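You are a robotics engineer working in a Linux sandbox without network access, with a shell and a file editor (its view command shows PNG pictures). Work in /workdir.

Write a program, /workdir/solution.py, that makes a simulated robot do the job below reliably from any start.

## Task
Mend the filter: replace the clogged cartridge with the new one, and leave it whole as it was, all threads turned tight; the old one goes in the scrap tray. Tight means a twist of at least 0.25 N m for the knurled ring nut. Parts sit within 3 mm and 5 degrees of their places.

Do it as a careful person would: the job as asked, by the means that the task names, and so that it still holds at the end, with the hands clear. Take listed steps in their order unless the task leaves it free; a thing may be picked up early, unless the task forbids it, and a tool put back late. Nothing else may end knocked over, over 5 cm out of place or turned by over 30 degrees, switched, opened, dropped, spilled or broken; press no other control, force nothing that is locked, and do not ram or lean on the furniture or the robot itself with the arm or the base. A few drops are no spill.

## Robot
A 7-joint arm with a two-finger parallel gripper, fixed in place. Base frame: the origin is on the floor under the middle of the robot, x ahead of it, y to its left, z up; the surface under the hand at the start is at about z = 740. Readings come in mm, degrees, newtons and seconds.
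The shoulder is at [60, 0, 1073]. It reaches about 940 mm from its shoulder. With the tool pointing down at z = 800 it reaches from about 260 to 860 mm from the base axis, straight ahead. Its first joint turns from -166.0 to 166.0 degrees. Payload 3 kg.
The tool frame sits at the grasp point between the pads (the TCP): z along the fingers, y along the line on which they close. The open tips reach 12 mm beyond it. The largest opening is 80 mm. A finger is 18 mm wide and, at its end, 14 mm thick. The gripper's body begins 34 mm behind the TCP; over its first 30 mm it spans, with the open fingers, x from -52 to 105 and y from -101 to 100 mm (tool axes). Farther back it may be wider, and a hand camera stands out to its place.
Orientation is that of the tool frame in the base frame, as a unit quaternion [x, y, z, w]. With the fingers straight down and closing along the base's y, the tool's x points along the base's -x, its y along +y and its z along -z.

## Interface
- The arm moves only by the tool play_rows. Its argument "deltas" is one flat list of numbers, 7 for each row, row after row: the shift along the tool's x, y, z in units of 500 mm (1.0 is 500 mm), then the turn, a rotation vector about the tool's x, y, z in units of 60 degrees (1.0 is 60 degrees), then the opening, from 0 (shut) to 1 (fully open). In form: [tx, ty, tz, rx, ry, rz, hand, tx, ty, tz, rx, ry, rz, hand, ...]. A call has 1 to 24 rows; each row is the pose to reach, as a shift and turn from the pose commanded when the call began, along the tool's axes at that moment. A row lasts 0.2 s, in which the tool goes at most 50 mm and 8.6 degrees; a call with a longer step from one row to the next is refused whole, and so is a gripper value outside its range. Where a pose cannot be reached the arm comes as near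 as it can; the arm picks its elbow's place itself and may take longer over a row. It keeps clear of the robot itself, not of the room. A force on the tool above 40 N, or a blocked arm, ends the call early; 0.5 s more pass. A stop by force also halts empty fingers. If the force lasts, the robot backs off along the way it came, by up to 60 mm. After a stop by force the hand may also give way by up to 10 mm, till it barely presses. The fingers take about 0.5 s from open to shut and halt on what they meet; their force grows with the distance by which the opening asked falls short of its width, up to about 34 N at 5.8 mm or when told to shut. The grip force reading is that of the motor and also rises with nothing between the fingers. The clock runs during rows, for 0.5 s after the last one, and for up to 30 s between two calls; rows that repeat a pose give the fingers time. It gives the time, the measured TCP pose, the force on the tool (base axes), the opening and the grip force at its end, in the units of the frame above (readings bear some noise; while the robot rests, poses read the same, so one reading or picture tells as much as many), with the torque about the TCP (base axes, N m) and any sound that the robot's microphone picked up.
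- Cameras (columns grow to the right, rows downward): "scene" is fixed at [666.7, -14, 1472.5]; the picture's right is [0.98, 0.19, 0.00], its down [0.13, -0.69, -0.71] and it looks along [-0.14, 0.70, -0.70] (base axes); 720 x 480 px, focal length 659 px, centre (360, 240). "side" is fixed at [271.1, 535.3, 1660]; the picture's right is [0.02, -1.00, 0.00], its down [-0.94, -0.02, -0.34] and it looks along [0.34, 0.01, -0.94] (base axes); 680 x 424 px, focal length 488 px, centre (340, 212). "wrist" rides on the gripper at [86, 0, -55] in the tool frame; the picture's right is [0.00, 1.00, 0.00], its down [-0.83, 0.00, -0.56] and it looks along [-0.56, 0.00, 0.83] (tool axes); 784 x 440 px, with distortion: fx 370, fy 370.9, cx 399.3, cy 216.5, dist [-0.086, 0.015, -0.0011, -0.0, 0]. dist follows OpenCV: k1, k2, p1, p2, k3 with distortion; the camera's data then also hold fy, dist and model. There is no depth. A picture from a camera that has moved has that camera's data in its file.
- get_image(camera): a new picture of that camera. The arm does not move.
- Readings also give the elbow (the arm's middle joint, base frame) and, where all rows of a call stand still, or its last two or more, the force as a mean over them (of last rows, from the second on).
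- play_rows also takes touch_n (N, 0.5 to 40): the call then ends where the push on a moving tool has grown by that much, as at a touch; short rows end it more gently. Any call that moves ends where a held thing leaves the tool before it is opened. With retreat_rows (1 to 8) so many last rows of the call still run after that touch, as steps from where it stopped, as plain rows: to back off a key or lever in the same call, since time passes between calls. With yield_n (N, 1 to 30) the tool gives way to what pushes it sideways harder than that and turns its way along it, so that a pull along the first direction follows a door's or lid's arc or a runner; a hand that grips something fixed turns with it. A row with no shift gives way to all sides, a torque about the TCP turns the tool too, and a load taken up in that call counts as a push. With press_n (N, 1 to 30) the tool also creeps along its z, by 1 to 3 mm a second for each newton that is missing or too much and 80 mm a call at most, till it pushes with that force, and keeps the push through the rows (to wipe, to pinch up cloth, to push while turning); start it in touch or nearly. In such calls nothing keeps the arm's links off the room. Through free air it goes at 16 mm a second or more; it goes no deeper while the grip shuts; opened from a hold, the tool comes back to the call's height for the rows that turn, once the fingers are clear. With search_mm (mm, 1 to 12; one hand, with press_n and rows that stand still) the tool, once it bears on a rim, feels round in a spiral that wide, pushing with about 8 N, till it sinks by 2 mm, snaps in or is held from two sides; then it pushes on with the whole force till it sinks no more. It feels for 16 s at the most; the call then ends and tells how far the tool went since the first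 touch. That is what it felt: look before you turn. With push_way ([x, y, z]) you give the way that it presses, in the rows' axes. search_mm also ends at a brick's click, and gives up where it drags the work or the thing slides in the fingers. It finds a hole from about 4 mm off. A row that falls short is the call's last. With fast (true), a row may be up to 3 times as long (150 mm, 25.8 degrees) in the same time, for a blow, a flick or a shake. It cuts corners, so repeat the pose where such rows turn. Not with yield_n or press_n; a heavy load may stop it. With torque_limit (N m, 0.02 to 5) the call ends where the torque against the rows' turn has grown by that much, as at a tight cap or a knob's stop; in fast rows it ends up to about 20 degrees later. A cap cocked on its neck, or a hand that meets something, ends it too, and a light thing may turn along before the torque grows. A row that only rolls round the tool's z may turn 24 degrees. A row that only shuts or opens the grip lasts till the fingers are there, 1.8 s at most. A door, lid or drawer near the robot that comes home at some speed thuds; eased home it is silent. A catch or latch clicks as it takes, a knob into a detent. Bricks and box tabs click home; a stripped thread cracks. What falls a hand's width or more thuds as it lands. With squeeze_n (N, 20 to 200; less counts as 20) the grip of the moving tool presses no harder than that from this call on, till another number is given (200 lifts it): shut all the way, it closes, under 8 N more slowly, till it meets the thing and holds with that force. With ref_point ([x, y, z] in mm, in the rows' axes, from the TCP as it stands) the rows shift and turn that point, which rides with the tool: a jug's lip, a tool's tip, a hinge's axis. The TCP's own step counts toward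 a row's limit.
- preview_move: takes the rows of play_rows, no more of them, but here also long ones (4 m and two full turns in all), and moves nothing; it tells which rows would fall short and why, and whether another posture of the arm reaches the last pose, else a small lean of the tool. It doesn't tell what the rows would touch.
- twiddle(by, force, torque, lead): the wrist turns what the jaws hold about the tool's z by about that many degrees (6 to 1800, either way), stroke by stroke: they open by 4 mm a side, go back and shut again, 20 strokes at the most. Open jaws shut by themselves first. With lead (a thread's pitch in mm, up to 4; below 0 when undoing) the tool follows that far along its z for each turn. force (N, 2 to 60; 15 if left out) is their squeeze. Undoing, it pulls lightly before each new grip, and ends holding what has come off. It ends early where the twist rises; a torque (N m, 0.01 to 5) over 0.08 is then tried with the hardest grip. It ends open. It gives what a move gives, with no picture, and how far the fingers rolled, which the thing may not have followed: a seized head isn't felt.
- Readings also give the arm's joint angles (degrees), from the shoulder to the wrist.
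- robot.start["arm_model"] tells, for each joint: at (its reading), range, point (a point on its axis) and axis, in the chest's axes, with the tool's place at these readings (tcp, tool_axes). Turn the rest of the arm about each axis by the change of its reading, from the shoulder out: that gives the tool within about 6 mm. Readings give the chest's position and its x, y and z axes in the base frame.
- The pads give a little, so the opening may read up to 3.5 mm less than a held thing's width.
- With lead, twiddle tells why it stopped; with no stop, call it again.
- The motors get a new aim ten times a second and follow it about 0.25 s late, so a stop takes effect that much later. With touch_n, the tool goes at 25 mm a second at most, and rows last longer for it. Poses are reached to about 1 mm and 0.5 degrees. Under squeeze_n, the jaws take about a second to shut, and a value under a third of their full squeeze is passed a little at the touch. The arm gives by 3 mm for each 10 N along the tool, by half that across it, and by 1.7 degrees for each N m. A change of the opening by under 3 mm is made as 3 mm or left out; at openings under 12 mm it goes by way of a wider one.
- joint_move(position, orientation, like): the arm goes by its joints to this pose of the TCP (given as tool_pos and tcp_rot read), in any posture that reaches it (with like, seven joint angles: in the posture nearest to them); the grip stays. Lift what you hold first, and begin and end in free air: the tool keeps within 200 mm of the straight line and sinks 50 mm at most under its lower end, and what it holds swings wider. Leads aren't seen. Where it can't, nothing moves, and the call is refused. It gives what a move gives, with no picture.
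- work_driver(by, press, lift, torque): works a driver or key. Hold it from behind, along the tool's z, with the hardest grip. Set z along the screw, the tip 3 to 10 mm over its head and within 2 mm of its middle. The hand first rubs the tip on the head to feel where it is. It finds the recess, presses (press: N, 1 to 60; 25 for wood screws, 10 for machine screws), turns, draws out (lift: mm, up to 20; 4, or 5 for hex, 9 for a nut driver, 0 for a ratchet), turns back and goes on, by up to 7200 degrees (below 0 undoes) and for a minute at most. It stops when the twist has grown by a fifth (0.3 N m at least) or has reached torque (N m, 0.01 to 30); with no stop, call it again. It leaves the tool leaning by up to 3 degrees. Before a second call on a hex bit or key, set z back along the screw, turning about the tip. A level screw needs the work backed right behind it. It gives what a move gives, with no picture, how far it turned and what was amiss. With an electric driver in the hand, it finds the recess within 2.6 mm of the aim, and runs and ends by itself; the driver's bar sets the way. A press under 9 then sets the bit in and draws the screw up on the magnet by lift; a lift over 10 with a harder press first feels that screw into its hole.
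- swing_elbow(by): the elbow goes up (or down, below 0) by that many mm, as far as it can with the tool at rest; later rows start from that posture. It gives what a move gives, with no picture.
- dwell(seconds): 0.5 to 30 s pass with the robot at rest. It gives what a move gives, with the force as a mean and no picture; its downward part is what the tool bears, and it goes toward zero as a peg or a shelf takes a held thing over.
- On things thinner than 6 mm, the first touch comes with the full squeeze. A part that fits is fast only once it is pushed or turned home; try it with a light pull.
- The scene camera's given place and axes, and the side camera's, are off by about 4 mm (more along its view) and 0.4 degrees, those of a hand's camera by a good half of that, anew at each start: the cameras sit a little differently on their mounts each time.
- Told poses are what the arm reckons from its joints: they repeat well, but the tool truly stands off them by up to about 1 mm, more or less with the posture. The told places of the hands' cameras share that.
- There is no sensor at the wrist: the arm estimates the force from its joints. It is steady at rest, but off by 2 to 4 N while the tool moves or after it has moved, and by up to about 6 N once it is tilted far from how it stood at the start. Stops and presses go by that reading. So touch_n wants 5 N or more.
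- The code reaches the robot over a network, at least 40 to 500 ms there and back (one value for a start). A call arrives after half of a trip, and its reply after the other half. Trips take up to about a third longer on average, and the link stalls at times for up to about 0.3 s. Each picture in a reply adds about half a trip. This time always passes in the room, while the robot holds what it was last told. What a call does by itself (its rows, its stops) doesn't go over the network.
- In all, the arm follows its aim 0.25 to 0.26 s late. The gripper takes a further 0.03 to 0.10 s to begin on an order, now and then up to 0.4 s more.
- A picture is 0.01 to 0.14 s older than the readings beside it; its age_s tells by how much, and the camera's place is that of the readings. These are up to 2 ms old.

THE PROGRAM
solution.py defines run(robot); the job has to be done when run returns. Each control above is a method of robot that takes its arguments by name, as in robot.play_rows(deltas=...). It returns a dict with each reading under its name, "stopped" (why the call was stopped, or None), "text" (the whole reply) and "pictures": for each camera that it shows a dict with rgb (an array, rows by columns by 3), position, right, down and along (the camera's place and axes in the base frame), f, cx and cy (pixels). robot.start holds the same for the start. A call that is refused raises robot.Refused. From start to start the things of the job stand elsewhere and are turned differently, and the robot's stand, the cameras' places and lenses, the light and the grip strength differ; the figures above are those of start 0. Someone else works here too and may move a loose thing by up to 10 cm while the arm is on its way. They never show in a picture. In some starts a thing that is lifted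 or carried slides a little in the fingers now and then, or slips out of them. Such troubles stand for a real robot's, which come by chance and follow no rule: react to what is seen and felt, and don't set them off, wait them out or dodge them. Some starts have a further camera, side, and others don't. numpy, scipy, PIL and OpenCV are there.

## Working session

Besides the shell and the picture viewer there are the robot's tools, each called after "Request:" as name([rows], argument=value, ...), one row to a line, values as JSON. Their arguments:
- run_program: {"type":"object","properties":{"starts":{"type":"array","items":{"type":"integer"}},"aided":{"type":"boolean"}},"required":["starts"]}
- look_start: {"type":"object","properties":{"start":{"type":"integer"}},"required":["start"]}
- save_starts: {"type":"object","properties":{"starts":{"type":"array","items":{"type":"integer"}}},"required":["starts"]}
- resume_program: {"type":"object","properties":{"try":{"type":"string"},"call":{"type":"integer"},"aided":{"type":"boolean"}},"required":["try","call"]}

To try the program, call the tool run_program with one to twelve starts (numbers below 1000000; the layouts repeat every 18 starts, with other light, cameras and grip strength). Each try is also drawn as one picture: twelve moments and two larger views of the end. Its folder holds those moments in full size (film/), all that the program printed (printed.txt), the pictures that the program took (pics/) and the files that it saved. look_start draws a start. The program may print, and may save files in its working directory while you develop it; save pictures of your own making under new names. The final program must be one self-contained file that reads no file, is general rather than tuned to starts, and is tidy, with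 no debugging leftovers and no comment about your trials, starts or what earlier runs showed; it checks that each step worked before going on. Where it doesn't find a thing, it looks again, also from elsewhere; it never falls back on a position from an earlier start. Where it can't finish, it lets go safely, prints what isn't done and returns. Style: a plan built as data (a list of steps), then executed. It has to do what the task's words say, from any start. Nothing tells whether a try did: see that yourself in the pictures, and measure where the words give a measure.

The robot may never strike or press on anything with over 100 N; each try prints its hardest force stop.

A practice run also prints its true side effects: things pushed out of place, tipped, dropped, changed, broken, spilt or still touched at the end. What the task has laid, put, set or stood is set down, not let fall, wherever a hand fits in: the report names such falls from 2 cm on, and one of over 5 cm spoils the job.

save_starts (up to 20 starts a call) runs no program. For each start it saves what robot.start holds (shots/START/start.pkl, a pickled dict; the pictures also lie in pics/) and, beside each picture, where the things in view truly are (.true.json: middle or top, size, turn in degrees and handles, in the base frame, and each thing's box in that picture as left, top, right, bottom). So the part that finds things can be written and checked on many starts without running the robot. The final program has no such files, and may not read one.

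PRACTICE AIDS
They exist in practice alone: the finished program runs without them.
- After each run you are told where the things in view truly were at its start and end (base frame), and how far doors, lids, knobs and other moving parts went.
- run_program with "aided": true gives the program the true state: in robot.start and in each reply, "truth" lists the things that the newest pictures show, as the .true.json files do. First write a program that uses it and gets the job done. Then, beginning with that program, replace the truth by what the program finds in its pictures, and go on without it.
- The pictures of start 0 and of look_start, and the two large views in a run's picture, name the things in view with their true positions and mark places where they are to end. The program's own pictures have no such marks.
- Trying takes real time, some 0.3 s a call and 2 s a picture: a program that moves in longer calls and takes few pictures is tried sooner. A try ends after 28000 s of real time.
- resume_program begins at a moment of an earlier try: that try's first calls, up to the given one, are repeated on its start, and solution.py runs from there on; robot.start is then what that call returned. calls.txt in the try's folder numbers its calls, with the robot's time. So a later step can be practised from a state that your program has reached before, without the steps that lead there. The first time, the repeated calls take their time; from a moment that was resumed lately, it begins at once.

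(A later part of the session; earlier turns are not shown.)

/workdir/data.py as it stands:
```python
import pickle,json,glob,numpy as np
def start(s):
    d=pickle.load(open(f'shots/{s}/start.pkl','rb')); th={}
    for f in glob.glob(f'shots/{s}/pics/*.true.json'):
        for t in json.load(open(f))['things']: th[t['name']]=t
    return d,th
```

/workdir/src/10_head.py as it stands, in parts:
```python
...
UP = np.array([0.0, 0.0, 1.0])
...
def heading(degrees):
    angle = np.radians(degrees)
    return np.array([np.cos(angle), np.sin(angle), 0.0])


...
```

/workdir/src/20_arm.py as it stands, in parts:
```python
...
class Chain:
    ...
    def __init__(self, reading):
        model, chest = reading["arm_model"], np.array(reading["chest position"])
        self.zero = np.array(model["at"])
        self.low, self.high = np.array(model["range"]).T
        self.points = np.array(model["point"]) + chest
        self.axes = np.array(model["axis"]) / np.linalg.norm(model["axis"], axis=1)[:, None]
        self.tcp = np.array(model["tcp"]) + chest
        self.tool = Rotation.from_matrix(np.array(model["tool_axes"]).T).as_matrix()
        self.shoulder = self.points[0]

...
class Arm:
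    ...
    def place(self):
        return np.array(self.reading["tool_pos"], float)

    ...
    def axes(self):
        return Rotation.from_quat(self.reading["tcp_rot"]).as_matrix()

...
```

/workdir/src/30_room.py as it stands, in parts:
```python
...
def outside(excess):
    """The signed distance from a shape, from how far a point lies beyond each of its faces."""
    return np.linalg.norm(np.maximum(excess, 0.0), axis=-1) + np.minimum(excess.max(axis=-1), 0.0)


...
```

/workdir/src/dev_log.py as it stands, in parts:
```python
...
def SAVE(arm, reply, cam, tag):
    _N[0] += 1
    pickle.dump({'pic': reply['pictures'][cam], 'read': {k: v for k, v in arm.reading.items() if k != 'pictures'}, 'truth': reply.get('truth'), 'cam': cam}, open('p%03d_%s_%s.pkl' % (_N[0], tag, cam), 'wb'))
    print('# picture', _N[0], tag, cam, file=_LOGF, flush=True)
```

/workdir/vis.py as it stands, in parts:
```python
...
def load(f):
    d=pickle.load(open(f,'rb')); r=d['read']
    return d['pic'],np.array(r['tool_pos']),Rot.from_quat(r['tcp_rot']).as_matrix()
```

Request:
run_program(starts=[2,3,5,6,7,8,9,10,11,12,13,16], aided=true)

```text
start 2: the program ran to its end; ended at 351 s after 170 calls; force stops 0; side effects: none; picture: runs/011_start2/film.png
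truly, at the start (base frame, mm): new cartridge middle [775.0, -321.0, 767.0], turned 144.0 degrees; filter dome middle [640.0, -150.0, 827.0], turned -90.0 degrees; knurled ring nut middle [640.0, -150.0, 793.0], turned -90.0 degrees; clogged cartridge middle [640.0, -150.0, 817.0], turned -90.0 degrees; oilf scrap top [579.0, 111.0, 744.0], turned -63.0 degrees
truly, at the end (base frame, mm): new cartridge middle [640.0, -150.0, 817.0], turned 154.0 degrees; filter dome middle [540.0, -147.0, 777.0], turned -97.0 degrees; knurled ring nut middle [539.0, -148.0, 749.0], turned 137.0 degrees; clogged cartridge middle [579.0, 111.0, 771.0], turned -66.0 degrees; oilf scrap top [579.0, 111.0, 744.0], turned -63.0 degrees; scrap tray middle [579.0, 111.0, 754.0], turned -63.0 degrees; leaflet middle [971.0, -214.0, 873.0], turned -90.0 degrees
via False
travel stopped stopped in row 7: the held thing left the tool; the commanded pose is now the measured one
TROUBLE stop

start 3: the program ran to its end; ended at 329 s after 182 calls; force stops 0; side effects: none; picture: runs/011_start3/film.png
truly, at the start (base frame, mm): new cartridge middle [682.0, 276.0, 767.0], turned 169.0 degrees; filter dome middle [594.0, 382.0, 827.0], turned -45.0 degrees; knurled ring nut middle [594.0, 382.0, 793.0], turned -45.0 degrees; clogged cartridge middle [594.0, 382.0, 817.0], turned -45.0 degrees; oilf scrap top [426.0, 487.0, 744.0], turned -40.0 degrees; scrap tray middle [426.0, 487.0, 754.0], turned -40.0 degrees
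truly, at the end (base frame, mm): new cartridge middle [595.0, 382.0, 817.0], turned -158.0 degrees; filter dome middle [593.0, 382.0, 827.0], turned -43.0 degrees; knurled ring nut middle [594.0, 382.0, 804.0], turned -169.0 degrees; clogged cartridge middle [426.0, 488.0, 771.0], turned -26.0 degrees; oilf scrap top [426.0, 487.0, 744.0], turned -40.0 degrees; scrap tray middle [426.0, 487.0, 754.0], turned -40.0 degrees; leaflet middle [715.0, 632.0, 873.0], turned -48.0 degrees

start 5: the program ran to its end; ended at 322 s after 176 calls; force stops 0; side effects: none; picture: runs/011_start5/film.png
truly, at the start (base frame, mm): new cartridge middle [522.0, 338.0, 767.0], turned -121.0 degrees; filter dome middle [594.0, 453.0, 827.0], turned -45.0 degrees; knurled ring nut middle [594.0, 453.0, 793.0], turned -45.0 degrees; clogged cartridge middle [594.0, 453.0, 817.0], turned -45.0 degrees; oilf scrap top [442.0, 611.0, 744.0], turned -11.0 degrees
truly, at the end (base frame, mm): new cartridge middle [594.0, 453.0, 817.0], turned -77.0 degrees; filter dome middle [595.0, 452.0, 827.0], turned -45.0 degrees; knurled ring nut middle [594.0, 453.0, 804.0], turned -173.0 degrees; clogged cartridge middle [441.0, 611.0, 771.0], turned -27.0 degrees; oilf scrap top [442.0, 611.0, 744.0], turned -11.0 degrees; scrap tray middle [442.0, 611.0, 754.0], turned -11.0 degrees; leaflet middle [841.0, 645.0, 873.0], turned -58.0 degrees

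start 6: the program crashed; ended at 314 s after 127 calls; force stops 0; side effects: none; picture: runs/011_start6/film.png
truly, at the start (base frame, mm): new cartridge middle [564.0, -715.0, 767.0], turned 64.0 degrees; filter dome middle [523.0, -594.0, 827.0], turned -135.0 degrees; knurled ring nut middle [523.0, -594.0, 793.0], turned -135.0 degrees; clogged cartridge middle [523.0, -594.0, 817.0], turned -135.0 degrees; oilf scrap top [571.0, -369.0, 744.0], turned -94.0 degrees; scrap tray middle [571.0, -369.0, 754.0], turned -94.0 degrees
truly, at the end (base frame, mm): new cartridge middle [564.0, -715.0, 767.0], turned 64.0 degrees; filter dome middle [431.0, -503.0, 777.0], turned -135.0 degrees; knurled ring nut middle [431.0, -502.0, 749.0], turned 47.0 degrees; clogged cartridge middle [523.0, -594.0, 817.0], turned -132.0 degrees; oilf scrap top [571.0, -369.0, 744.0], turned -94.0 degrees; scrap tray middle [571.0, -369.0, 754.0], turned -94.0 degrees; leaflet middle [815.0, -735.0, 873.0], turned -142.0 degrees
via False
via False
Traceback (most recent call last):
  File "solution.py", line 520, in run
    try: Job(robot).run()
         ~~~~~~~~~~~~~~^^
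  File "solution.py", line 511, in run
    pose = self.pick('new', 15); arm.follow([raised(arm.aim, 20)], step=10); self.look('held_new')
  File "solution.py", line 458, in pick
    pose = best[1]; NOTE('pick', kind, pose.round(), best[2])
           ~~~~^^^
TypeError: 'NoneType' object is not subscriptable

start 7: the program ran to its end; ended at 323 s after 175 calls; force stops 0; side effects: none; picture: runs/011_start7/film.png
truly, at the start (base frame, mm): new cartridge middle [543.0, -407.0, 767.0], turned -72.0 degrees; filter dome middle [640.0, -150.0, 827.0], turned -90.0 degrees; knurled ring nut middle [640.0, -150.0, 793.0], turned -90.0 degrees; clogged cartridge middle [640.0, -150.0, 817.0], turned -90.0 degrees; oilf scrap top [638.0, 96.0, 744.0], turned -71.0 degrees; scrap tray middle [638.0, 96.0, 754.0], turned -71.0 degrees
truly, at the end (base frame, mm): new cartridge middle [640.0, -149.0, 817.0], turned -48.0 degrees; filter dome middle [640.0, -149.0, 827.0], turned -90.0 degrees; knurled ring nut middle [640.0, -150.0, 804.0], turned 143.0 degrees; clogged cartridge middle [638.0, 96.0, 771.0], turned -67.0 degrees; oilf scrap top [638.0, 96.0, 744.0], turned -71.0 degrees; leaflet middle [855.0, -245.0, 873.0], turned -108.0 degrees; scrap tray middle [638.0, 96.0, 754.0], turned -71.0 degrees
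via False

start 8: the program ran to its end; ended at 321 s after 177 calls; force stops 0; side effects: none; picture: runs/011_start8/film.png
truly, at the start (base frame, mm): new cartridge middle [693.0, -441.0, 767.0], turned 73.0 degrees; filter dome middle [640.0, -200.0, 827.0], turned -90.0 degrees; knurled ring nut middle [640.0, -200.0, 793.0], turned -90.0 degrees; clogged cartridge middle [640.0, -200.0, 817.0], turned -90.0 degrees; oilf scrap top [567.0, 39.0, 744.0], turned -55.0 degrees; scrap tray middle [567.0, 39.0, 754.0], turned -55.0 degrees
truly, at the end (base frame, mm): new cartridge middle [640.0, -200.0, 817.0], turned 99.0 degrees; filter dome middle [640.0, -200.0, 827.0], turned -94.0 degrees; knurled ring nut middle [640.0, -200.0, 804.0], turned 150.0 degrees; clogged cartridge middle [567.0, 39.0, 771.0], turned -67.0 degrees; oilf scrap top [567.0, 39.0, 744.0], turned -55.0 degrees; leaflet middle [905.0, -117.0, 873.0], turned -105.0 degrees; scrap tray middle [567.0, 39.0, 754.0], turned -55.0 degrees

start 9: the program ran to its end; ended at 412 s after 180 calls; force stops 0; side effects: none; picture: runs/011_start9/film.png
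truly, at the start (base frame, mm): new cartridge middle [607.0, 378.0, 767.0], turned -37.0 degrees; filter dome middle [594.0, 523.0, 827.0], turned -45.0 degrees; knurled ring nut middle [594.0, 523.0, 793.0], turned -45.0 degrees; clogged cartridge middle [594.0, 523.0, 817.0], turned -45.0 degrees; oilf scrap top [344.0, 663.0, 744.0], turned -14.0 degrees
truly, at the end (base frame, mm): new cartridge middle [594.0, 524.0, 817.0], turned -9.0 degrees; filter dome middle [594.0, 524.0, 827.0], turned -45.0 degrees; knurled ring nut middle [594.0, 523.0, 804.0], turned 163.0 degrees; clogged cartridge middle [344.0, 664.0, 771.0], turned -22.0 degrees; oilf scrap top [344.0, 663.0, 744.0], turned -14.0 degrees; leaflet middle [671.0, 749.0, 873.0], turned -49.0 degrees; scrap tray middle [344.0, 663.0, 754.0], turned -14.0 degrees
via False

start 10: the program ran to its end; ended at 320 s after 178 calls; force stops 0; side effects: none; picture: runs/011_start10/film.png
truly, at the start (base frame, mm): new cartridge middle [679.0, 233.0, 767.0], turned 116.0 degrees; filter dome middle [590.0, 250.0, 827.0], turned -90.0 degrees; knurled ring nut middle [590.0, 250.0, 793.0], turned -90.0 degrees; clogged cartridge middle [590.0, 250.0, 817.0], turned -90.0 degrees; oilf scrap top [592.0, 420.0, 744.0], turned -101.0 degrees
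truly, at the end (base frame, mm): new cartridge middle [590.0, 250.0, 817.0], turned 120.0 degrees; filter dome middle [590.0, 250.0, 827.0], turned -89.0 degrees; knurled ring nut middle [590.0, 250.0, 804.0], turned 144.0 degrees; clogged cartridge middle [592.0, 421.0, 771.0], turned -77.0 degrees; oilf scrap top [592.0, 420.0, 744.0], turned -101.0 degrees; scrap tray middle [592.0, 420.0, 754.0], turned -101.0 degrees; leaflet middle [901.0, 136.0, 873.0], turned -87.0 degrees

start 11: the program ran to its end; ended at 322 s after 181 calls; force stops 0; side effects: none; picture: runs/011_start11/film.png
truly, at the start (base frame, mm): new cartridge middle [602.0, 274.0, 767.0], turned 145.0 degrees; filter dome middle [665.0, 382.0, 827.0], turned -45.0 degrees; knurled ring nut middle [665.0, 382.0, 793.0], turned -45.0 degrees; clogged cartridge middle [665.0, 382.0, 817.0], turned -45.0 degrees; oilf scrap top [515.0, 508.0, 744.0], turned -4.0 degrees
truly, at the end (base frame, mm): new cartridge middle [665.0, 382.0, 817.0], turned 158.0 degrees; filter dome middle [665.0, 382.0, 827.0], turned -43.0 degrees; knurled ring nut middle [665.0, 382.0, 804.0], turned 151.0 degrees; clogged cartridge middle [514.0, 508.0, 771.0], turned -30.0 degrees; oilf scrap top [515.0, 508.0, 744.0], turned -4.0 degrees; scrap tray middle [515.0, 508.0, 754.0], turned -4.0 degrees; leaflet middle [806.0, 657.0, 873.0], turned -34.0 degrees

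start 12: the program ran to its end; ended at 432 s after 203 calls; force stops 0; side effects: none; picture: runs/011_start12/film.png
truly, at the start (base frame, mm): new cartridge middle [683.0, 608.0, 767.0], turned -142.0 degrees; filter dome middle [559.0, 488.0, 827.0], turned -45.0 degrees; knurled ring nut middle [559.0, 488.0, 793.0], turned -45.0 degrees; clogged cartridge middle [559.0, 488.0, 817.0], turned -45.0 degrees; oilf scrap top [454.0, 628.0, 744.0], turned -40.0 degrees
truly, at the end (base frame, mm): new cartridge middle [561.0, 491.0, 826.0], turned 136.0 degrees; filter dome middle [559.0, 488.0, 877.0], turned -50.0 degrees; knurled ring nut middle [559.0, 488.0, 846.0], turned -172.0 degrees; clogged cartridge middle [455.0, 628.0, 771.0], turned -31.0 degrees; oilf scrap top [454.0, 628.0, 744.0], turned -40.0 degrees; scrap tray middle [454.0, 628.0, 754.0], turned -40.0 degrees; leaflet middle [736.0, 774.0, 873.0], turned -42.0 degrees
via True

start 13: the program ran to its end; ended at 322 s after 182 calls; force stops 0; side effects: none; picture: runs/011_start13/film.png
truly, at the start (base frame, mm): new cartridge middle [603.0, 164.0, 767.0], turned -18.0 degrees; filter dome middle [594.0, 382.0, 827.0], turned -45.0 degrees; knurled ring nut middle [594.0, 382.0, 793.0], turned -45.0 degrees; clogged cartridge middle [594.0, 382.0, 817.0], turned -45.0 degrees; oilf scrap top [476.0, 562.0, 744.0], turned -9.0 degrees; scrap tray middle [476.0, 562.0, 754.0], turned -9.0 degrees
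truly, at the end (base frame, mm): new cartridge middle [594.0, 381.0, 817.0], turned 2.0 degrees; filter dome middle [594.0, 382.0, 827.0], turned -43.0 degrees; knurled ring nut middle [594.0, 382.0, 804.0], turned -177.0 degrees; clogged cartridge middle [477.0, 562.0, 771.0], turned -26.0 degrees; oilf scrap top [476.0, 562.0, 744.0], turned -9.0 degrees; scrap tray middle [476.0, 562.0, 754.0], turned -9.0 degrees; leaflet middle [869.0, 577.0, 873.0], turned -37.0 degrees
via False

start 16: the program ran to its end; ended at 335 s after 202 calls; force stops 0; side effects: none; picture: runs/011_start16/film.png
truly, at the start (base frame, mm): new cartridge middle [678.0, 539.0, 767.0], turned -80.0 degrees; filter dome middle [665.0, 382.0, 827.0], turned -45.0 degrees; knurled ring nut middle [665.0, 382.0, 793.0], turned -45.0 degrees; clogged cartridge middle [665.0, 382.0, 817.0], turned -45.0 degrees; oilf scrap top [448.0, 552.0, 744.0], turned -66.0 degrees; scrap tray middle [448.0, 552.0, 754.0], turned -66.0 degrees
truly, at the end (base frame, mm): new cartridge middle [665.0, 382.0, 817.0], turned -89.0 degrees; filter dome middle [665.0, 382.0, 831.0], turned -44.0 degrees; knurled ring nut middle [667.0, 382.0, 805.0], turned 158.0 degrees; clogged cartridge middle [449.0, 552.0, 771.0], turned -23.0 degrees; oilf scrap top [448.0, 552.0, 744.0], turned -66.0 degrees; leaflet middle [877.0, 616.0, 873.0], turned -32.0 degrees; scrap tray middle [448.0, 552.0, 754.0], turned -66.0 degrees
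```

```bash
cd /workdir; cat > slides.py <<'E'
import sys,re,glob,numpy as np,ast
# reports how held things sit relative to the tool, and moves of loose things
for f in sorted(sum([glob.glob(a+'/log.txt') for a in sys.argv[1:]],[])):
    out=[];prev={};last=None
    for l in open(f):
        if l.startswith('#'):
            if l.startswith('# put'): out.append(l[2:].strip()[:18])
            continue
        m=re.match(r'(\S+) \w+ (\[.*?\]) d (\[.*?\]).* w (\S+) g (\S+)',l)
        p=np.array(ast.literal_eval(m[2]))[:3]+ast.literal_eval(m[3]); w=float(m[4]); g=float(m[5])
        th={k:(np.array(ast.literal_eval(v)),int(t)) for k,v,t in re.findall(r' ([NODRT])(\[[^\]]*\])/-?\d+/(\d+)',l)}
        held=None
        if g>10 and 20<w<50:
            c=[k for k in th if k in ('D' if w>36 else 'NO')]
            if c:
                held=min(c,key=lambda k:np.linalg.norm(th[k][0]-p)); rel=th[held][0]-p
                cur=(held,np.hypot(*rel[:2]),rel[2],th[held][1])
                if last and last[0]==held and (abs(cur[2]-last[2])>1.6 or abs(cur[3]-last[3])>1 or abs(cur[1]-last[1])>1.6): out.append('t%s SLIDE %s xy%.0f z%.0f->%.0f tilt%d'%(m[1],held,cur[1],last[2],cur[2],cur[3]))
                last=cur
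        else: last=None
        for k in th:
            if k in prev and g<5 and np.linalg.norm(th[k][0]-prev[k])>6: out.append('t%s MOVED %s %s->%s'%(m[1],k,prev[k],th[k][0]))
            prev[k]=th[k][0]
    print(f.split('/')[1],'; '.join(o for o in out if not re.match(r'put \w+ dz -?0\.',o)))
E
python3 slides.py runs/010* runs/011*; tail -n 9 runs/011_start2/log.txt | cut -c1-400
```

```text
010_start0 t407.8 SLIDE D xy0 z-16->-19 tilt0; put dome dz 3.7007
010_start1 
010_start12 put new dz -7.9860; t399.8 SLIDE N xy7 z-12->-10 tilt40; t401.7 SLIDE N xy8 z-10->-9 tilt45; put new dz 24.8719; t410.6 MOVED N [545 474 834]->[455 488 755]
011_start10 put dome dz -1.598
011_start11 put dome dz 5.2829; t317.8 SLIDE D xy1 z-16->-17 tilt0; put dome dz 1.5024
011_start12 put new dz 17.5996; t353.8 MOVED N [547 339 785]->[503 350 755]; t355.6 MOVED N [503 350 755]->[495 340 755]; put new dz 8.30000; put dome dz 50.299
011_start13 
011_start16 t331.4 SLIDE D xy2 z-16->-17 tilt4; put dome dz 7.6989
011_start2 
011_start3 
011_start5 
011_start6 put old dz -8.2011
011_start7 put new dz -1.0003
011_start8 put dome dz 1.0022
011_start9 
# width 40.5
# picture 42 held0_dome wrist
344.4 play [509.0, -150.0, 818.0, 161.5, 0.0] d [-0.1, 0.2, -0.5] F [-1.8, 0.7, -2.8] T [-0.15, -0.19, -0.05] w 40.5 g 44.8 q [18, 20, -32, 141, 27, 23, -20]  N[640, -150, 817]/154/0 O[579, 111, 771]/-66/0 D[509, -150, 802]/-94/0 R[509, -150, 768]/137/0 T[579, 111, 754]/-63/0 
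# picture 43 held_dome wrist
347.1 play [640.4, -150.0, 918.4, 165.5, 0.0] d [-79.9, 0.5, -77.4] F [-1.0, 1.3, -0.9] T [-0.11, -0.14, -0.05] w 0.0 g 34.5 q [18, 22, -33, 132, 24, 30, -17]  N[640, -150, 817]/154/0 O[579, 111, 771]/-66/0 D[540, -147, 777]/-97/0 R[539, -148, 749]/137/0 T[579, 111, 754]/-63/0 ['stopped in row 7: the held thing left the tool; the commanded pose is now the measured one']
# travel stopped stopped in row 7: the held thing left the tool; the commanded pose is now the measured one
# picture 44 stop wrist
# picture 45 stop scene
# TROUBLE stop
```

```bash
cd /workdir; cat > lg.sh <<'E'
#!/bin/bash
# lg.sh run from to keys
awk -v a=$2 -v b=$3 '{ if ($1!="#") t=$1+0; if (t>=a && t<=b) print }' runs/$1/log.txt | grep -v "^# picture" | python3 -c "
import sys,re
keys='$4'
for l in sys.stdin:
    l=re.sub(r' ([NODRT])\[[^\]]*\]/-?\d+/\d+',lambda m:m[0] if m[1] in keys else '',l.rstrip())
    l=re.sub(r' T \[[^\]]*\]','',l) if 'q' not in keys else l
    l=re.sub(r' q \[[^\]]*\]','',l) if 'j' not in keys else l
    l=l.replace(', ',',').replace('stopped in row','stop').replace(': the force on the tool changed by as much as was asked; the commanded pose now lies on the row\'s line,as far along as the tool got',' touch')
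    print(l[:260])
"
E
chmod +x lg.sh; echo 6; ./lg.sh 011_start6 272 296 O; echo 12; ./lg.sh 011_start12 332 357 N; echo 16; ./lg.sh 011_start16 312 336 DR
```

```text
6
272.9 play [431.3,-502.5,813.0,126.5,0.0] d [0.5,0.4,0.5] F [-1.5,0.4,-0.7] w 41.5 g 26.2  O[523,-594,817]/-135/0
275.8 play [431.3,-502.5,785.0,126.5,0.0] d [-0.1,-0.2,7.6] F [-2.3,1.6,0.1] w 41.5 g 25.4 {'touch_n': 8} O[523,-594,817]/-135/0 ["stop 6 touch"]
# put dome dz -0.3996174175987335
277.6 play [431.2,-502.7,792.6,126.6,-0.3] d [0.1,0.1,0.2] F [-2.3,1.8,0.2] w 61.5 g 0.0  O[523,-594,817]/-135/0
279.2 play [431.2,-502.7,872.6,126.6,-0.3] d [-0.2,0.3,0.2] F [-1.6,1.1,-1.4] w 61.5 g 0.0  O[523,-594,817]/-135/0
280.8 play [431.2,-502.7,872.6,126.6,-0.3] d [-0.1,0.2,-0.1] F [-1.6,1.0,-1.5] w 79.5 g 0.0  O[523,-594,817]/-135/0
# pick old [ 523. -594.  830.  128.    0.] 19.5
284.2 play [523.0,-594.0,909.5,127.9,0.0] d [0.2,0.0,-0.3] F [-1.0,1.3,0.1] w 79.5 g 0.1  O[523,-594,817]/-135/0
286.5 play [523.0,-594.0,909.5,127.9,0.0] d [0.3,0.0,-0.3] F [-1.1,1.7,0.1] w 53.4 g 0.1  O[523,-594,817]/-135/0
287.7 play [523.0,-594.0,864.5,127.9,0.0] d [0.1,0.7,-0.8] F [-0.5,0.1,-0.4] w 53.4 g 0.1  O[523,-594,817]/-135/0
288.6 play [523.0,-594.0,864.5,127.9,0.0] d [-0.4,-0.1,0.6] F [-0.1,1.1,-0.6] w 53.4 g 0.0  O[523,-594,817]/-135/0
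289.8 play [523.0,-594.0,864.5,127.9,0.0] d [0.6,-0.4,0.3] F [-1.2,0.7,0.1] w 53.4 g 0.0  O[523,-594,817]/-135/0
290.8 play [523.0,-594.0,864.5,127.9,0.0] d [-0.9,-0.2,-0.6] F [-0.7,0.4,1.0] w 53.4 g 0.1  O[523,-594,817]/-135/0
293.4 play [523.0,-594.0,829.5,127.9,0.0] d [0.1,0.1,-0.2] F [-1.3,-0.4,0.9] w 53.4 g 0.1 {'touch_n': 8} O[523,-594,817]/-135/0
295.3 play [523.0,-594.0,829.5,127.9,0.0] d [0.0,0.5,0.4] F [1.6,0.2,2.9] w 29.6 g 26.2  O[523,-594,818]/-132/0
# width 29.6
12
332.1 play [683.0,608.0,814.5,374.3,45.0] d [-1.2,0.6,-0.1] F [-3.7,-1.6,-0.6] w 54.0 g 0.0  N[683,608,767]/-142/0
333.3 play [683.0,608.0,814.5,374.3,45.0] d [-0.3,0.2,-0.1] F [-4.4,-2.4,0.0] w 54.0 g 0.1  N[683,608,767]/-142/0
336.3 play [683.0,608.0,779.5,374.3,45.0] d [-0.3,0.3,-0.7] F [-3.3,-1.9,1.3] w 54.0 g 0.0 {'touch_n': 8} N[683,608,767]/-142/0
337.9 play [683.0,608.0,779.5,374.3,45.0] d [-0.4,0.4,-0.6] F [-3.2,-1.9,1.1] w 29.5 g 45.0  N[683,609,768]/-142/0
# width 29.5
340.0 play [683.0,608.0,799.5,374.3,45.0] d [-0.3,0.2,0.0] F [-2.9,-1.6,-0.8] w 29.5 g 44.7  N[683,608,788]/-142/0
346.5 play [545.9,339.1,799.4,334.9,45.0] d [-0.3,-0.1,0.4] F [-0.6,-2.0,2.3] w 29.5 g 45.1  N[546,339,788]/179/1
347.6 play [545.9,339.1,799.4,334.9,45.0] d [0.9,-0.1,-0.5] F [-1.4,-1.9,2.3] w 29.5 g 45.5  N[547,339,787]/178/1
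348.8 play [545.9,339.1,799.4,334.9,45.0] d [-0.1,-0.4,-0.2] F [-0.4,-1.7,1.9] w 29.5 g 45.2  N[546,339,788]/178/1
351.7 play [545.9,339.1,771.4,334.9,45.0] d [0.1,0.2,25.6] F [0.0,-1.6,0.1] w 29.5 g 44.3 {'touch_n': 8} N[547,339,785]/179/1 ["stop 3 touch"]
# put new dz 17.599610691472435
353.8 play [546.0,339.3,797.0,335.1,44.7] d [0.2,0.3,0.4] F [-0.8,-2.1,0.2] w 49.6 g 0.0  N[503,350,755]/54/90
355.6 play [546.0,339.3,877.0,335.1,44.7] d [-0.5,-0.6,0.4] F [-1.8,-1.6,-0.5] w 49.6 g 0.0  N[495,340,755]/54/90
16
313.6 play [573.0,291.0,873.0,209.6,0.0] d [0.2,0.9,-0.7] F [-1.3,-1.0,1.4] w 79.8 g 0.1  D[573,291,777]/-47/0 R[573,290,749]/163/0
314.9 play [573.0,291.0,873.0,209.6,0.0] d [-0.1,0.9,-0.4] F [-1.3,-1.1,1.3] w 65.9 g 0.1  D[573,291,777]/-47/0 R[573,290,749]/163/0
315.9 play [573.0,291.0,828.0,209.6,0.0] d [0.2,0.6,0.3] F [-0.5,-0.1,1.3] w 65.9 g 0.0  D[573,291,777]/-47/0 R[573,290,749]/163/0
316.7 play [573.0,291.0,828.0,209.6,0.0] d [0.0,0.5,0.0] F [-0.4,-0.1,1.2] w 65.9 g 0.1  D[573,291,777]/-47/0 R[573,290,749]/163/0
317.4 play [573.0,291.0,828.0,209.6,0.0] d [0.0,0.5,0.1] F [-0.4,-0.1,1.2] w 65.9 g 0.0  D[573,291,777]/-47/0 R[573,290,749]/163/0
318.2 play [573.0,291.0,828.0,209.6,0.0] d [0.6,-0.4,-1.1] F [-0.7,-0.1,1.2] w 65.9 g 0.0  D[573,291,777]/-47/0 R[573,290,749]/163/0
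320.2 play [573.0,291.0,793.0,209.6,0.0] d [-0.2,-0.6,-0.3] F [-1.4,0.7,1.3] w 65.9 g 0.1 {'touch_n': 8} D[573,291,777]/-47/0 R[573,290,749]/163/0
321.4 play [573.0,291.0,793.0,209.6,0.0] d [-0.2,-0.7,-0.4] F [-1.4,0.7,1.3] w 40.7 g 41.6  D[573,290,777]/-47/0 R[573,290,749]/163/0
# width 40.7
322.7 play [573.0,291.0,818.0,209.6,0.0] d [-0.6,-0.8,-1.1] F [-1.2,1.2,-1.4] w 40.7 g 41.4  D[572,290,801]/-47/0 R[572,290,768]/163/0
326.7 play [665.0,381.4,918.6,212.3,0.0] d [0.1,-0.4,-1.0] F [-0.6,-1.2,-1.7] w 40.7 g 40.8  D[665,381,902]/-44/1 R[665,381,869]/166/1
327.4 play [665.0,381.4,918.6,212.3,0.0] d [0.1,-0.4,-0.1] F [-0.6,-1.1,-1.7] w 40.7 g 40.5  D[665,381,903]/-44/1 R[665,381,869]/166/1
331.4 play [665.0,381.4,834.6,212.3,0.0] d [0.4,-0.8,15.7] F [-1.0,-1.0,3.0] w 40.5 g 39.9 {'touch_n': 8} D[667,381,833]/-43/4 R[667,382,805]/158/1 ["stop 16 touch"]
# put dome dz 7.698931072355435
332.5 play [665.4,380.6,850.3,211.8,0.3] d [-0.6,0.7,-0.2] F [0.1,-0.6,1.9] w 61.5 g 0.0  D[665,382,831]/-44/7 R[667,382,805]/158/1
333.8 play [665.4,380.6,930.3,211.8,0.3] d [-0.5,0.1,-0.5] F [0.3,-1.2,-0.3] w 61.5 g 0.1  D[665,382,831]/-44/7 R[667,382,805]/158/1
334.8 play [665.4,380.6,930.3,211.8,0.3] d [-0.4,0.1,-0.4] F [0.6,-1.4,0.2] w 79.6 g 0.1  D[665,382,831]/-44/7 R[667,382,805]/158/1
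```

```bash
cd /workdir; ./lg.sh 011_start6 295 306 O | head -n 8; ./lg.sh 011_start11 240 275 DR | tail -n 9; python3 - <<'E'
from vis import *
import glob
def g(run,tag,k=0): return load(sorted(glob.glob(f'runs/{run}/p*_{tag}_wrist.pkl'))[k])[0]['rgb'][:,142:656,::-1]
ims=[g('011_start16','pick2_dome',1),g('011_start16','held_dome',1),g('011_start16','held1_dome',1),g('011_start16','held2_dome',1),g('011_start16','held1_new',1),g('011_start16','held2_new',1)]
cv2.imwrite('v/m.png',np.vstack([np.hstack(ims[i:i+3]) for i in (0,3)]))
E
```

```text
295.3 play [523.0,-594.0,829.5,127.9,0.0] d [0.0,0.5,0.4] F [1.6,0.2,2.9] w 29.6 g 26.2  O[523,-594,818]/-132/0
# width 29.6
297.5 play [523.0,-594.0,864.5,127.9,0.0] d [0.0,0.0,0.1] F [-0.6,0.1,-0.9] w 0.0 g 20.0  O[523,-594,817]/-132/0 ['stop 4: the held thing left the tool; the commanded pose is now the measured one']
302.3 play [571.0,-369.0,840.0,144.2,0.0] d [0.3,0.3,-0.3] F [-2.3,0.2,-0.6] w 0.0 g 20.9  O[523,-594,817]/-132/0
304.9 play [570.9,-368.6,804.4,144.2,0.0] d [-0.2,-0.2,0.3] F [-1.2,-0.7,0.0] w 0.0 g 21.0  O[523,-594,817]/-132/0
263.3 play [515.0,507.5,804.3,228.2,0.0] d [0.1,-0.1,-0.6] F [1.2,-0.6,-1.3] w 29.6 g 22.8  D[530,319,777]/-44/0 R[529,319,749]/146/0
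264.1 play [515.0,507.5,804.3,228.2,0.0] d [-0.2,-0.2,0.3] F [1.0,-0.3,-2.3] w 29.6 g 23.0  D[530,319,777]/-44/0 R[529,319,749]/146/0
266.4 play [515.0,507.5,776.3,228.2,0.0] d [-0.5,0.6,7.4] F [0.0,-1.1,1.7] w 29.5 g 23.1 {'touch_n': 8} D[530,319,777]/-44/0 R[529,319,749]/146/0 ["stop 6 touch"]
# put old dz -0.600501536693173
267.6 play [514.5,508.1,783.7,227.6,-0.0] d [0.6,-0.7,0.1] F [0.0,-1.0,0.9] w 49.4 g 0.0  D[530,319,777]/-44/0 R[529,319,749]/146/0
269.0 play [514.5,508.1,863.7,227.6,-0.0] d [0.0,-0.6,-0.4] F [0.6,-1.1,-1.9] w 49.4 g 0.0  D[530,319,777]/-44/0 R[529,319,749]/146/0
270.2 play [514.5,508.1,863.7,227.6,-0.0] d [0.5,-0.8,-0.1] F [0.0,-0.9,-0.7] w 79.4 g 0.0  D[530,319,777]/-44/0 R[529,319,749]/146/0
# pick new [602. 274. 780. 187.   0.] 27.5
273.6 play [602.0,274.0,859.5,186.8,0.0] d [1.1,-0.1,0.8] F [-0.5,-1.3,0.7] w 79.4 g 0.1  D[530,319,777]/-44/0 R[529,319,749]/146/0
```

View /workdir/v/m.png

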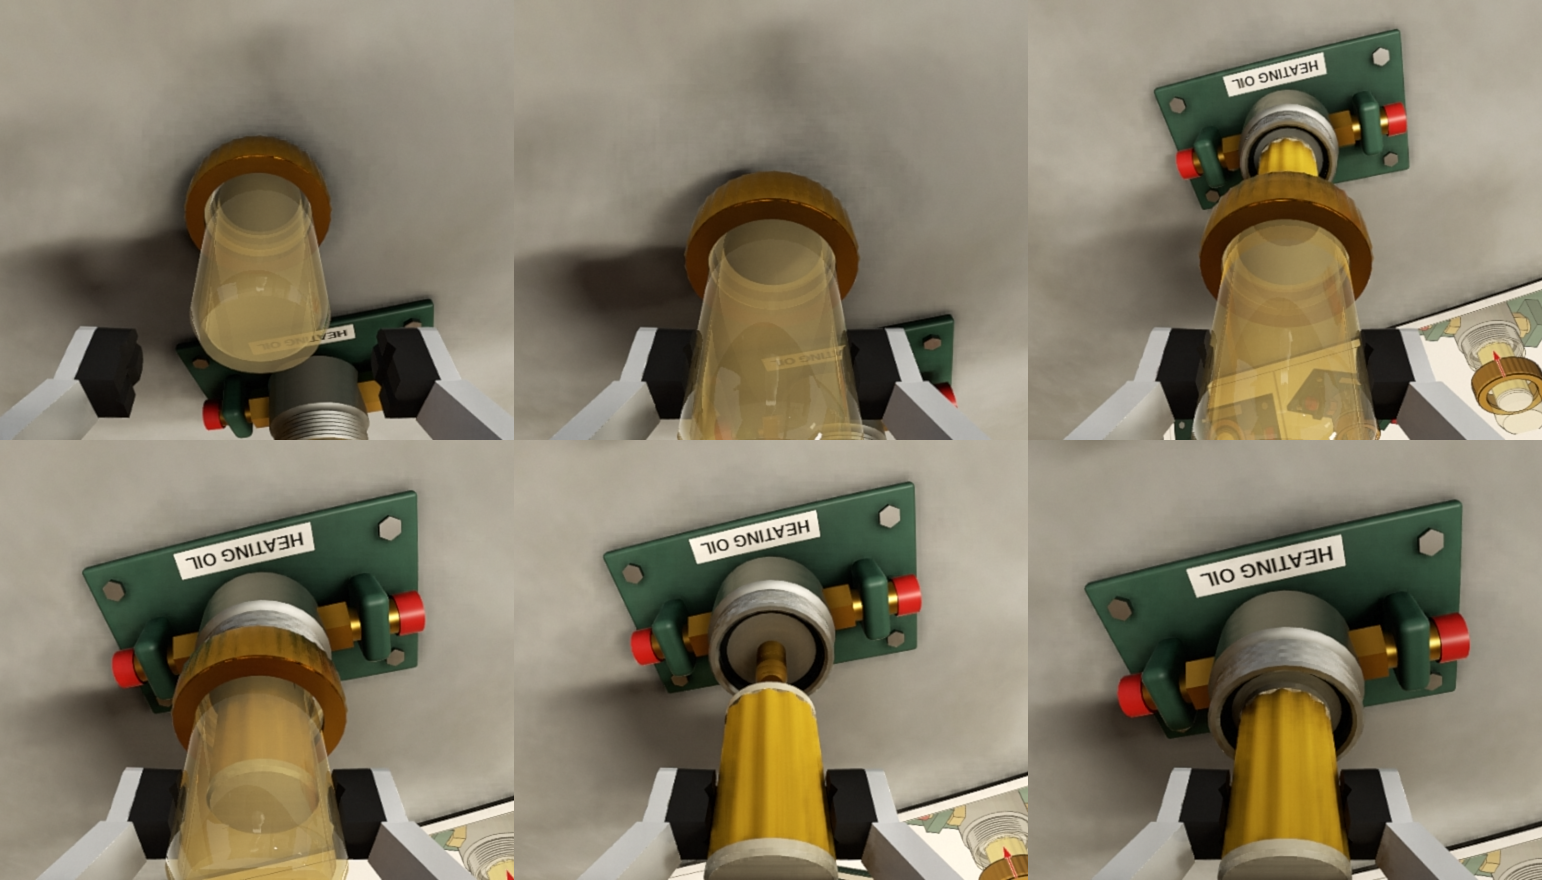

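```bash
cd /workdir; cat > src/40_view.py <<'E'


# ---------------------------------------------------------------- pictures

def above(values, level, softness):
    return np.clip((values - level) / (2.0 * softness) + 0.5, 0.0, 1.0)


def sample(image, pixels):
    pixels = np.asarray(pixels, np.float32)
    flat = pixels.reshape(-1, pixels.shape[-2], 2)
    values = cv2.remap(image, flat[..., 0], flat[..., 1], cv2.INTER_LINEAR, borderMode=cv2.BORDER_REPLICATE)
    return values.reshape(pixels.shape[:-1] + image.shape[2:])


def outline(pixels):
    """The convex outline of pixels, clockwise in the picture."""
    return pixels[cv2.convexHull(pixels.astype(np.float32), returnPoints=False)[:, 0]]


def colour_shares(rgb):
    """How much each pixel looks like each of the materials, after a white balance on the greys."""
    grey = rgb[(rgb.min(axis=2) > 60.0) & (rgb.max(axis=2) < np.minimum(245.0, 1.45 * rgb.min(axis=2)))]
    white = np.median(grey / grey.mean(axis=1, keepdims=True), axis=0) if len(grey) > 500 else np.ones(3)
    red, green, blue = cv2.split(cv2.GaussianBlur(rgb / white.astype(np.float32), (0, 0), 0.7) + 3.0)
    light = np.maximum(np.maximum(red, green), blue)
    yellowness, hue = 1.0 - blue / green, green / red
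    dark = 1.0 - above(light, 62.0, 14.0)
    warm = above(red / green, 0.97, 0.03) * above(yellowness / np.maximum(1.0 - hue, 0.02), 0.8, 0.15)
    strong = warm * above(yellowness, 0.54, 0.08) * above(light, 42.0, 10.0)
    return {
        "green": above(1.0 - red / green, 0.13, 0.05) * above(yellowness, 0.0, 0.04) * above(light, 20.0, 8.0),
        "red": above(red / green, 2.0, 0.3) * (1.0 - above(yellowness, 0.5, 0.08)) * above(light, 70.0, 15.0),
        "yellow": strong * above(hue, 0.64, 0.04) * above(light, 75.0, 15.0),
        "brass": strong,
        "amber": warm * above(yellowness, 0.2, 0.05) * (1.0 - strong) * (1.0 - dark),
        "dark": dark * above(red / green, 0.92, 0.05) * (1.0 - strong),
        "pale": above(np.minimum(np.minimum(red, green), blue), 120.0, 25.0),
    }


class View:
    """One picture with its camera. The mount is how far the camera sits off its told place."""

    def __init__(self, picture, mount=np.zeros(6)):
        self.rgb = picture["rgb"].astype(np.float32)
        self.size = np.array(self.rgb.shape[1::-1])
        self.told_place = np.array(picture["position"], float)
        self.told_axes = np.column_stack([picture["right"], picture["down"], picture["along"]])
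        self.focal = np.array([picture["f"], picture.get("fy", picture["f"])])
        self.centre = np.array([picture["cx"], picture["cy"]])
        self.distortion = np.array(picture.get("dist", np.zeros(5)), float)
        self.share = colour_shares(self.rgb)
        self.hidden = np.zeros(self.rgb.shape[:2], np.uint8)
        self.set_mount(mount)

    def set_mount(self, mount):
        self.place = self.told_place + self.told_axes @ mount[:3]
        self.axes = self.told_axes @ cv2.Rodrigues(np.radians(mount[3:]))[0]

    def project(self, points):
        local = (points - self.place) @ self.axes
        flat = local[..., :2] / np.maximum(local[..., 2:], 1.0)
        flat = flat / np.maximum(np.linalg.norm(flat, axis=-1, keepdims=True) / 3.0, 1.0)
        k1, k2, p1, p2, k3 = self.distortion
        x, y = flat[..., 0], flat[..., 1]
        square = np.minimum(x * x + y * y, 2.5)
        gain = 1.0 + square * (k1 + square * (k2 + square * k3))
        bent = np.stack([x * gain + 2.0 * p1 * x * y + p2 * (square + 2.0 * x * x),
                         y * gain + 2.0 * p2 * x * y + p1 * (square + 2.0 * y * y)], axis=-1)
        return bent * self.focal + self.centre

    def on_level(self, pixels, z):
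        """Where the rays through these pixels meet the height z."""
        flat = cv2.undistortPoints(((np.reshape(pixels, (-1, 1, 2)) - self.centre) / self.focal),
                                   np.eye(3), self.distortion)[:, 0]
        rays = np.column_stack([flat, np.ones(len(flat))]) @ self.axes.T
        return self.place + rays * ((z - self.place[2]) / np.minimum(rays[:, 2:], -1e-3))

    def shows(self, pixels):
        inside = np.all((pixels > 1.0) & (pixels < self.size - 2.0), axis=-1)
        return inside & (sample(self.hidden, pixels) == 0)

    def covered(self, solids, grow=0):
        """The mask of the pixels that convex solids cover."""
        mask = np.zeros_like(self.hidden)
        for solid in solids:
            solid = solid[(solid - self.place) @ self.axes[:, 2] > 20.0]
            if len(solid) > 2:
                cv2.fillConvexPoly(mask, np.round(outline(self.project(solid))).astype(np.int32), 1)
        return cv2.dilate(mask, np.ones((2 * grow + 1, 2 * grow + 1), np.uint8))

    def blobs(self, share, least, join=2):
        """The pixels of each patch of a colour, largest first."""
        mask = cv2.morphologyEx(((share > 0.5) & (self.hidden == 0)).astype(np.uint8), cv2.MORPH_OPEN, np.ones((2, 2)))
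        count, labels = cv2.connectedComponents(cv2.dilate(mask, np.ones((2 * join + 1, 2 * join + 1), np.uint8)))
        labels *= mask
        areas = np.bincount(labels.ravel(), minlength=count)
        order = [k for k in np.argsort(-areas) if k > 0 and areas[k] >= least][:8]
        return [np.argwhere(labels == k)[:, ::-1].astype(float) for k in order]


class Tally:
    """Sums a picture's votes for a colour, and the area that can vote, inside convex outlines."""

    def __init__(self, view, share, mute=0.0):
        self.view = view
        weight = (1.0 - view.hidden) * (1.0 - mute)
        layers = np.dstack([(2.0 * share - 1.0) * weight, weight]).astype(np.float32)
        self.sums = np.pad(np.cumsum(layers, axis=1), ((1, 1), (1, 0), (0, 0)))

    def inside(self, solid, scale=1.0):
        corners = outline(self.view.project(solid))
        corners = corners.mean(axis=0) + scale * (corners - corners.mean(axis=0))
        steps = np.roll(corners, -1, axis=0) - corners
        count = 2 + 160 // len(corners)
        points = corners[:, None] + steps[:, None] * ((np.arange(count) + 0.5) / count)[:, None]
        return (sample(self.sums, points + [0.5, 1.0]).mean(axis=1) * steps[:, 1:]).sum(axis=0)


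def climb(score, start, steps, rounds=5):
    """Pattern search for the best score; the steps are halved from round to round."""
    best, value = np.array(start, float), score(np.array(start, float))
    moves = np.diag(np.asarray(steps, float))
    for _ in range(rounds):
        for _ in range(12):
            before = value
            for move in np.vstack([moves, -moves]):
                trial = score(best + move)
                if trial > value:
                    best, value = best + move, trial
            if value == before:
                break
        moves /= 2.0
    return best, value


def find_edges(view, solid, share, reach):
    """Matches a convex solid's outline to colour steps with the share inside and none outside.

    Gives the two corners and the fraction between them of each matched point, its normal, and the
    pixel at which the step was found.
    """
    pixels = view.project(solid)
    order = cv2.convexHull(pixels.astype(np.float32), returnPoints=False)[:, 0]
    starts, ends = order, np.roll(order, -1)
    counts = np.maximum(np.linalg.norm(pixels[ends] - pixels[starts], axis=1) / 4.0, 1.0).astype(int)
    starts, ends = np.repeat(starts, counts), np.repeat(ends, counts)
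    fraction = np.concatenate([(np.arange(count) + 0.5) / count for count in counts])[:, None]
    points = view.project(solid[starts] * (1.0 - fraction) + solid[ends] * fraction)
    tangents = pixels[ends] - pixels[starts]
    normals = tangents[:, ::-1] * [1.0, -1.0] / np.maximum(np.linalg.norm(tangents, axis=1, keepdims=True), 1e-9)
    offsets = np.arange(-reach - 3.0, reach + 3.1, 0.5)
    probes = points[:, None] + normals[:, None] * offsets[:, None]
    colours, shares = sample(view.rgb, probes), sample(share, probes)
    middle = np.arange(6, len(offsets) - 6)
    slope = np.linalg.norm(colours[:, middle + 1] - colours[:, middle - 1], axis=2)
    drop = np.maximum(shares[:, middle - 4], shares[:, middle - 6]) - np.minimum(shares[:, middle + 4], shares[:, middle + 6])
    peak = np.argmax(slope * np.clip(drop, 0.0, None) / (1.0 + (offsets[middle] / reach) ** 2), axis=1)
    weights = slope ** 3 * (np.abs(np.arange(len(middle)) - peak[:, None]) <= 3) + 1e-9
    found = (weights * offsets[middle]).sum(axis=1) / weights.sum(axis=1)
    rows = np.arange(len(peak))
    good = (drop[rows, peak] > 0.6) & (slope[rows, peak] > 6.0) & view.shows(probes).all(axis=1)
    return starts[good], ends[good], fraction[good], normals[good], (points + normals * found[:, None])[good]


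def fit_edges(views, shapes, start, spread, reaches=(6.0, 3.0, 2.0)):
    """Fits values so that the outlines in shapes(values, view) lie on the pictures' edges.

    shapes gives (solid, share) pairs; spread is how far each value may be from its start.
    Returns the values and the number of edge points that agree with them.
    """
    start = values = np.array(start, float)
    agreeing = 0
    for reach in reaches:
        matches = [[find_edges(view, solid, share, reach) for solid, share in shapes(values, view)] for view in views]

        def misfit(trial):
            errors = [(trial - start) / spread]
            for view, found in zip(views, matches):
                for (solid, _), (starts, ends, fraction, normals, pixels) in zip(shapes(trial, view), found):
                    points = solid[starts] * (1.0 - fraction) + solid[ends] * fraction
                    errors.append(((view.project(points) - pixels) * normals).sum(axis=1))
            return np.concatenate(errors)

        shift = least_squares(lambda change: misfit(values + change), np.zeros(len(start)),
                              loss="soft_l1", f_scale=0.7, x_scale=spread, max_nfev=15)
        values, agreeing = values + shift.x, int((np.abs(shift.fun[len(start):]) < 1.2).sum())
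    return values, agreeing
E
cat > build.sh <<'E'
#!/bin/bash
cd /workdir; cat src/10_head.py src/20_arm.py src/30_room.py src/40_view.py $(ls src/5*.py 2>/dev/null) > lib.py
E
chmod +x build.sh; ./build.sh; python3 - <<'E'
from lib import *
from data import *
import vis
cols={'green':(0,200,0),'red':(0,0,255),'brass':(0,110,200),'yellow':(0,255,255),'amber':(255,120,255),'dark':(255,80,0)}
def seg(p):
    v=View(p); o=np.repeat(v.share['pale'][...,None]*90,3,2)
    for k,c in cols.items():
        a=v.share[k][...,None]; o=o*(1-a)+a*np.array(c)
    return np.hstack([p['rgb'][:,:,::-1],o.astype(np.uint8)])
def g(run,tag,k=0): return vis.load(sorted(glob.glob(f'runs/{run}/p*_{tag}.pkl'))[k])[0]
ims=[seg(g('011_start16','pick_old_scene')),seg(g('011_start7','put_dome_wrist')),seg(g('011_start3','put_old_scene')),seg(g('011_start10','put_dome_wrist')),seg(g('011_start13','put_old_wrist')),seg(g('011_start9','put_dome_scene'))]
ims=[cv2.resize(i,(980,310),interpolation=cv2.INTER_AREA) for i in ims]
cv2.imwrite('v/m.png',np.vstack([np.hstack(ims[i:i+2]) for i in (0,2,4)]))
# leaflet outlines
for s,(cx,cy,yaw) in {4:(876,-147,-98),10:(901,136,-87),16:(877,616,-32),2:(971,-214,-90)}.items():
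    d,T=start(s); n=heading(yaw+90); u=heading(yaw); v=n*np.sin(np.radians(35))+UP*np.cos(np.radians(35))
    o=np.array([cx,cy,740.])-96*n
    V=View(d['pictures']['scene']); U,W=np.meshgrid(np.arange(-220,220.),np.arange(-10,340.))
    m=sample(V.share['green'],V.project(o+U[...,None]*u+W[...,None]*v))>0.5
    m=cv2.morphologyEx(m.astype(np.uint8),cv2.MORPH_CLOSE,np.ones((9,9)))
    for c in cv2.findContours(m,cv2.RETR_EXTERNAL,cv2.CHAIN_APPROX_NONE)[0]:
        if cv2.contourArea(cv2.convexHull(c))>2500: print(s,(cv2.approxPolyDP(cv2.convexHull(c),5,True)[:,0]-[220,10]).tolist())
E
```

```text
4 [[195, 28], [192, 95], [74, 93], [78, 27]]
10 [[194, 34], [192, 98], [74, 97], [77, 34]]
16 [[189, 38], [186, 102], [69, 103], [73, 37]]
2 [[193, 71], [180, 88], [86, 89], [80, 76], [98, 62], [173, 64]]
```

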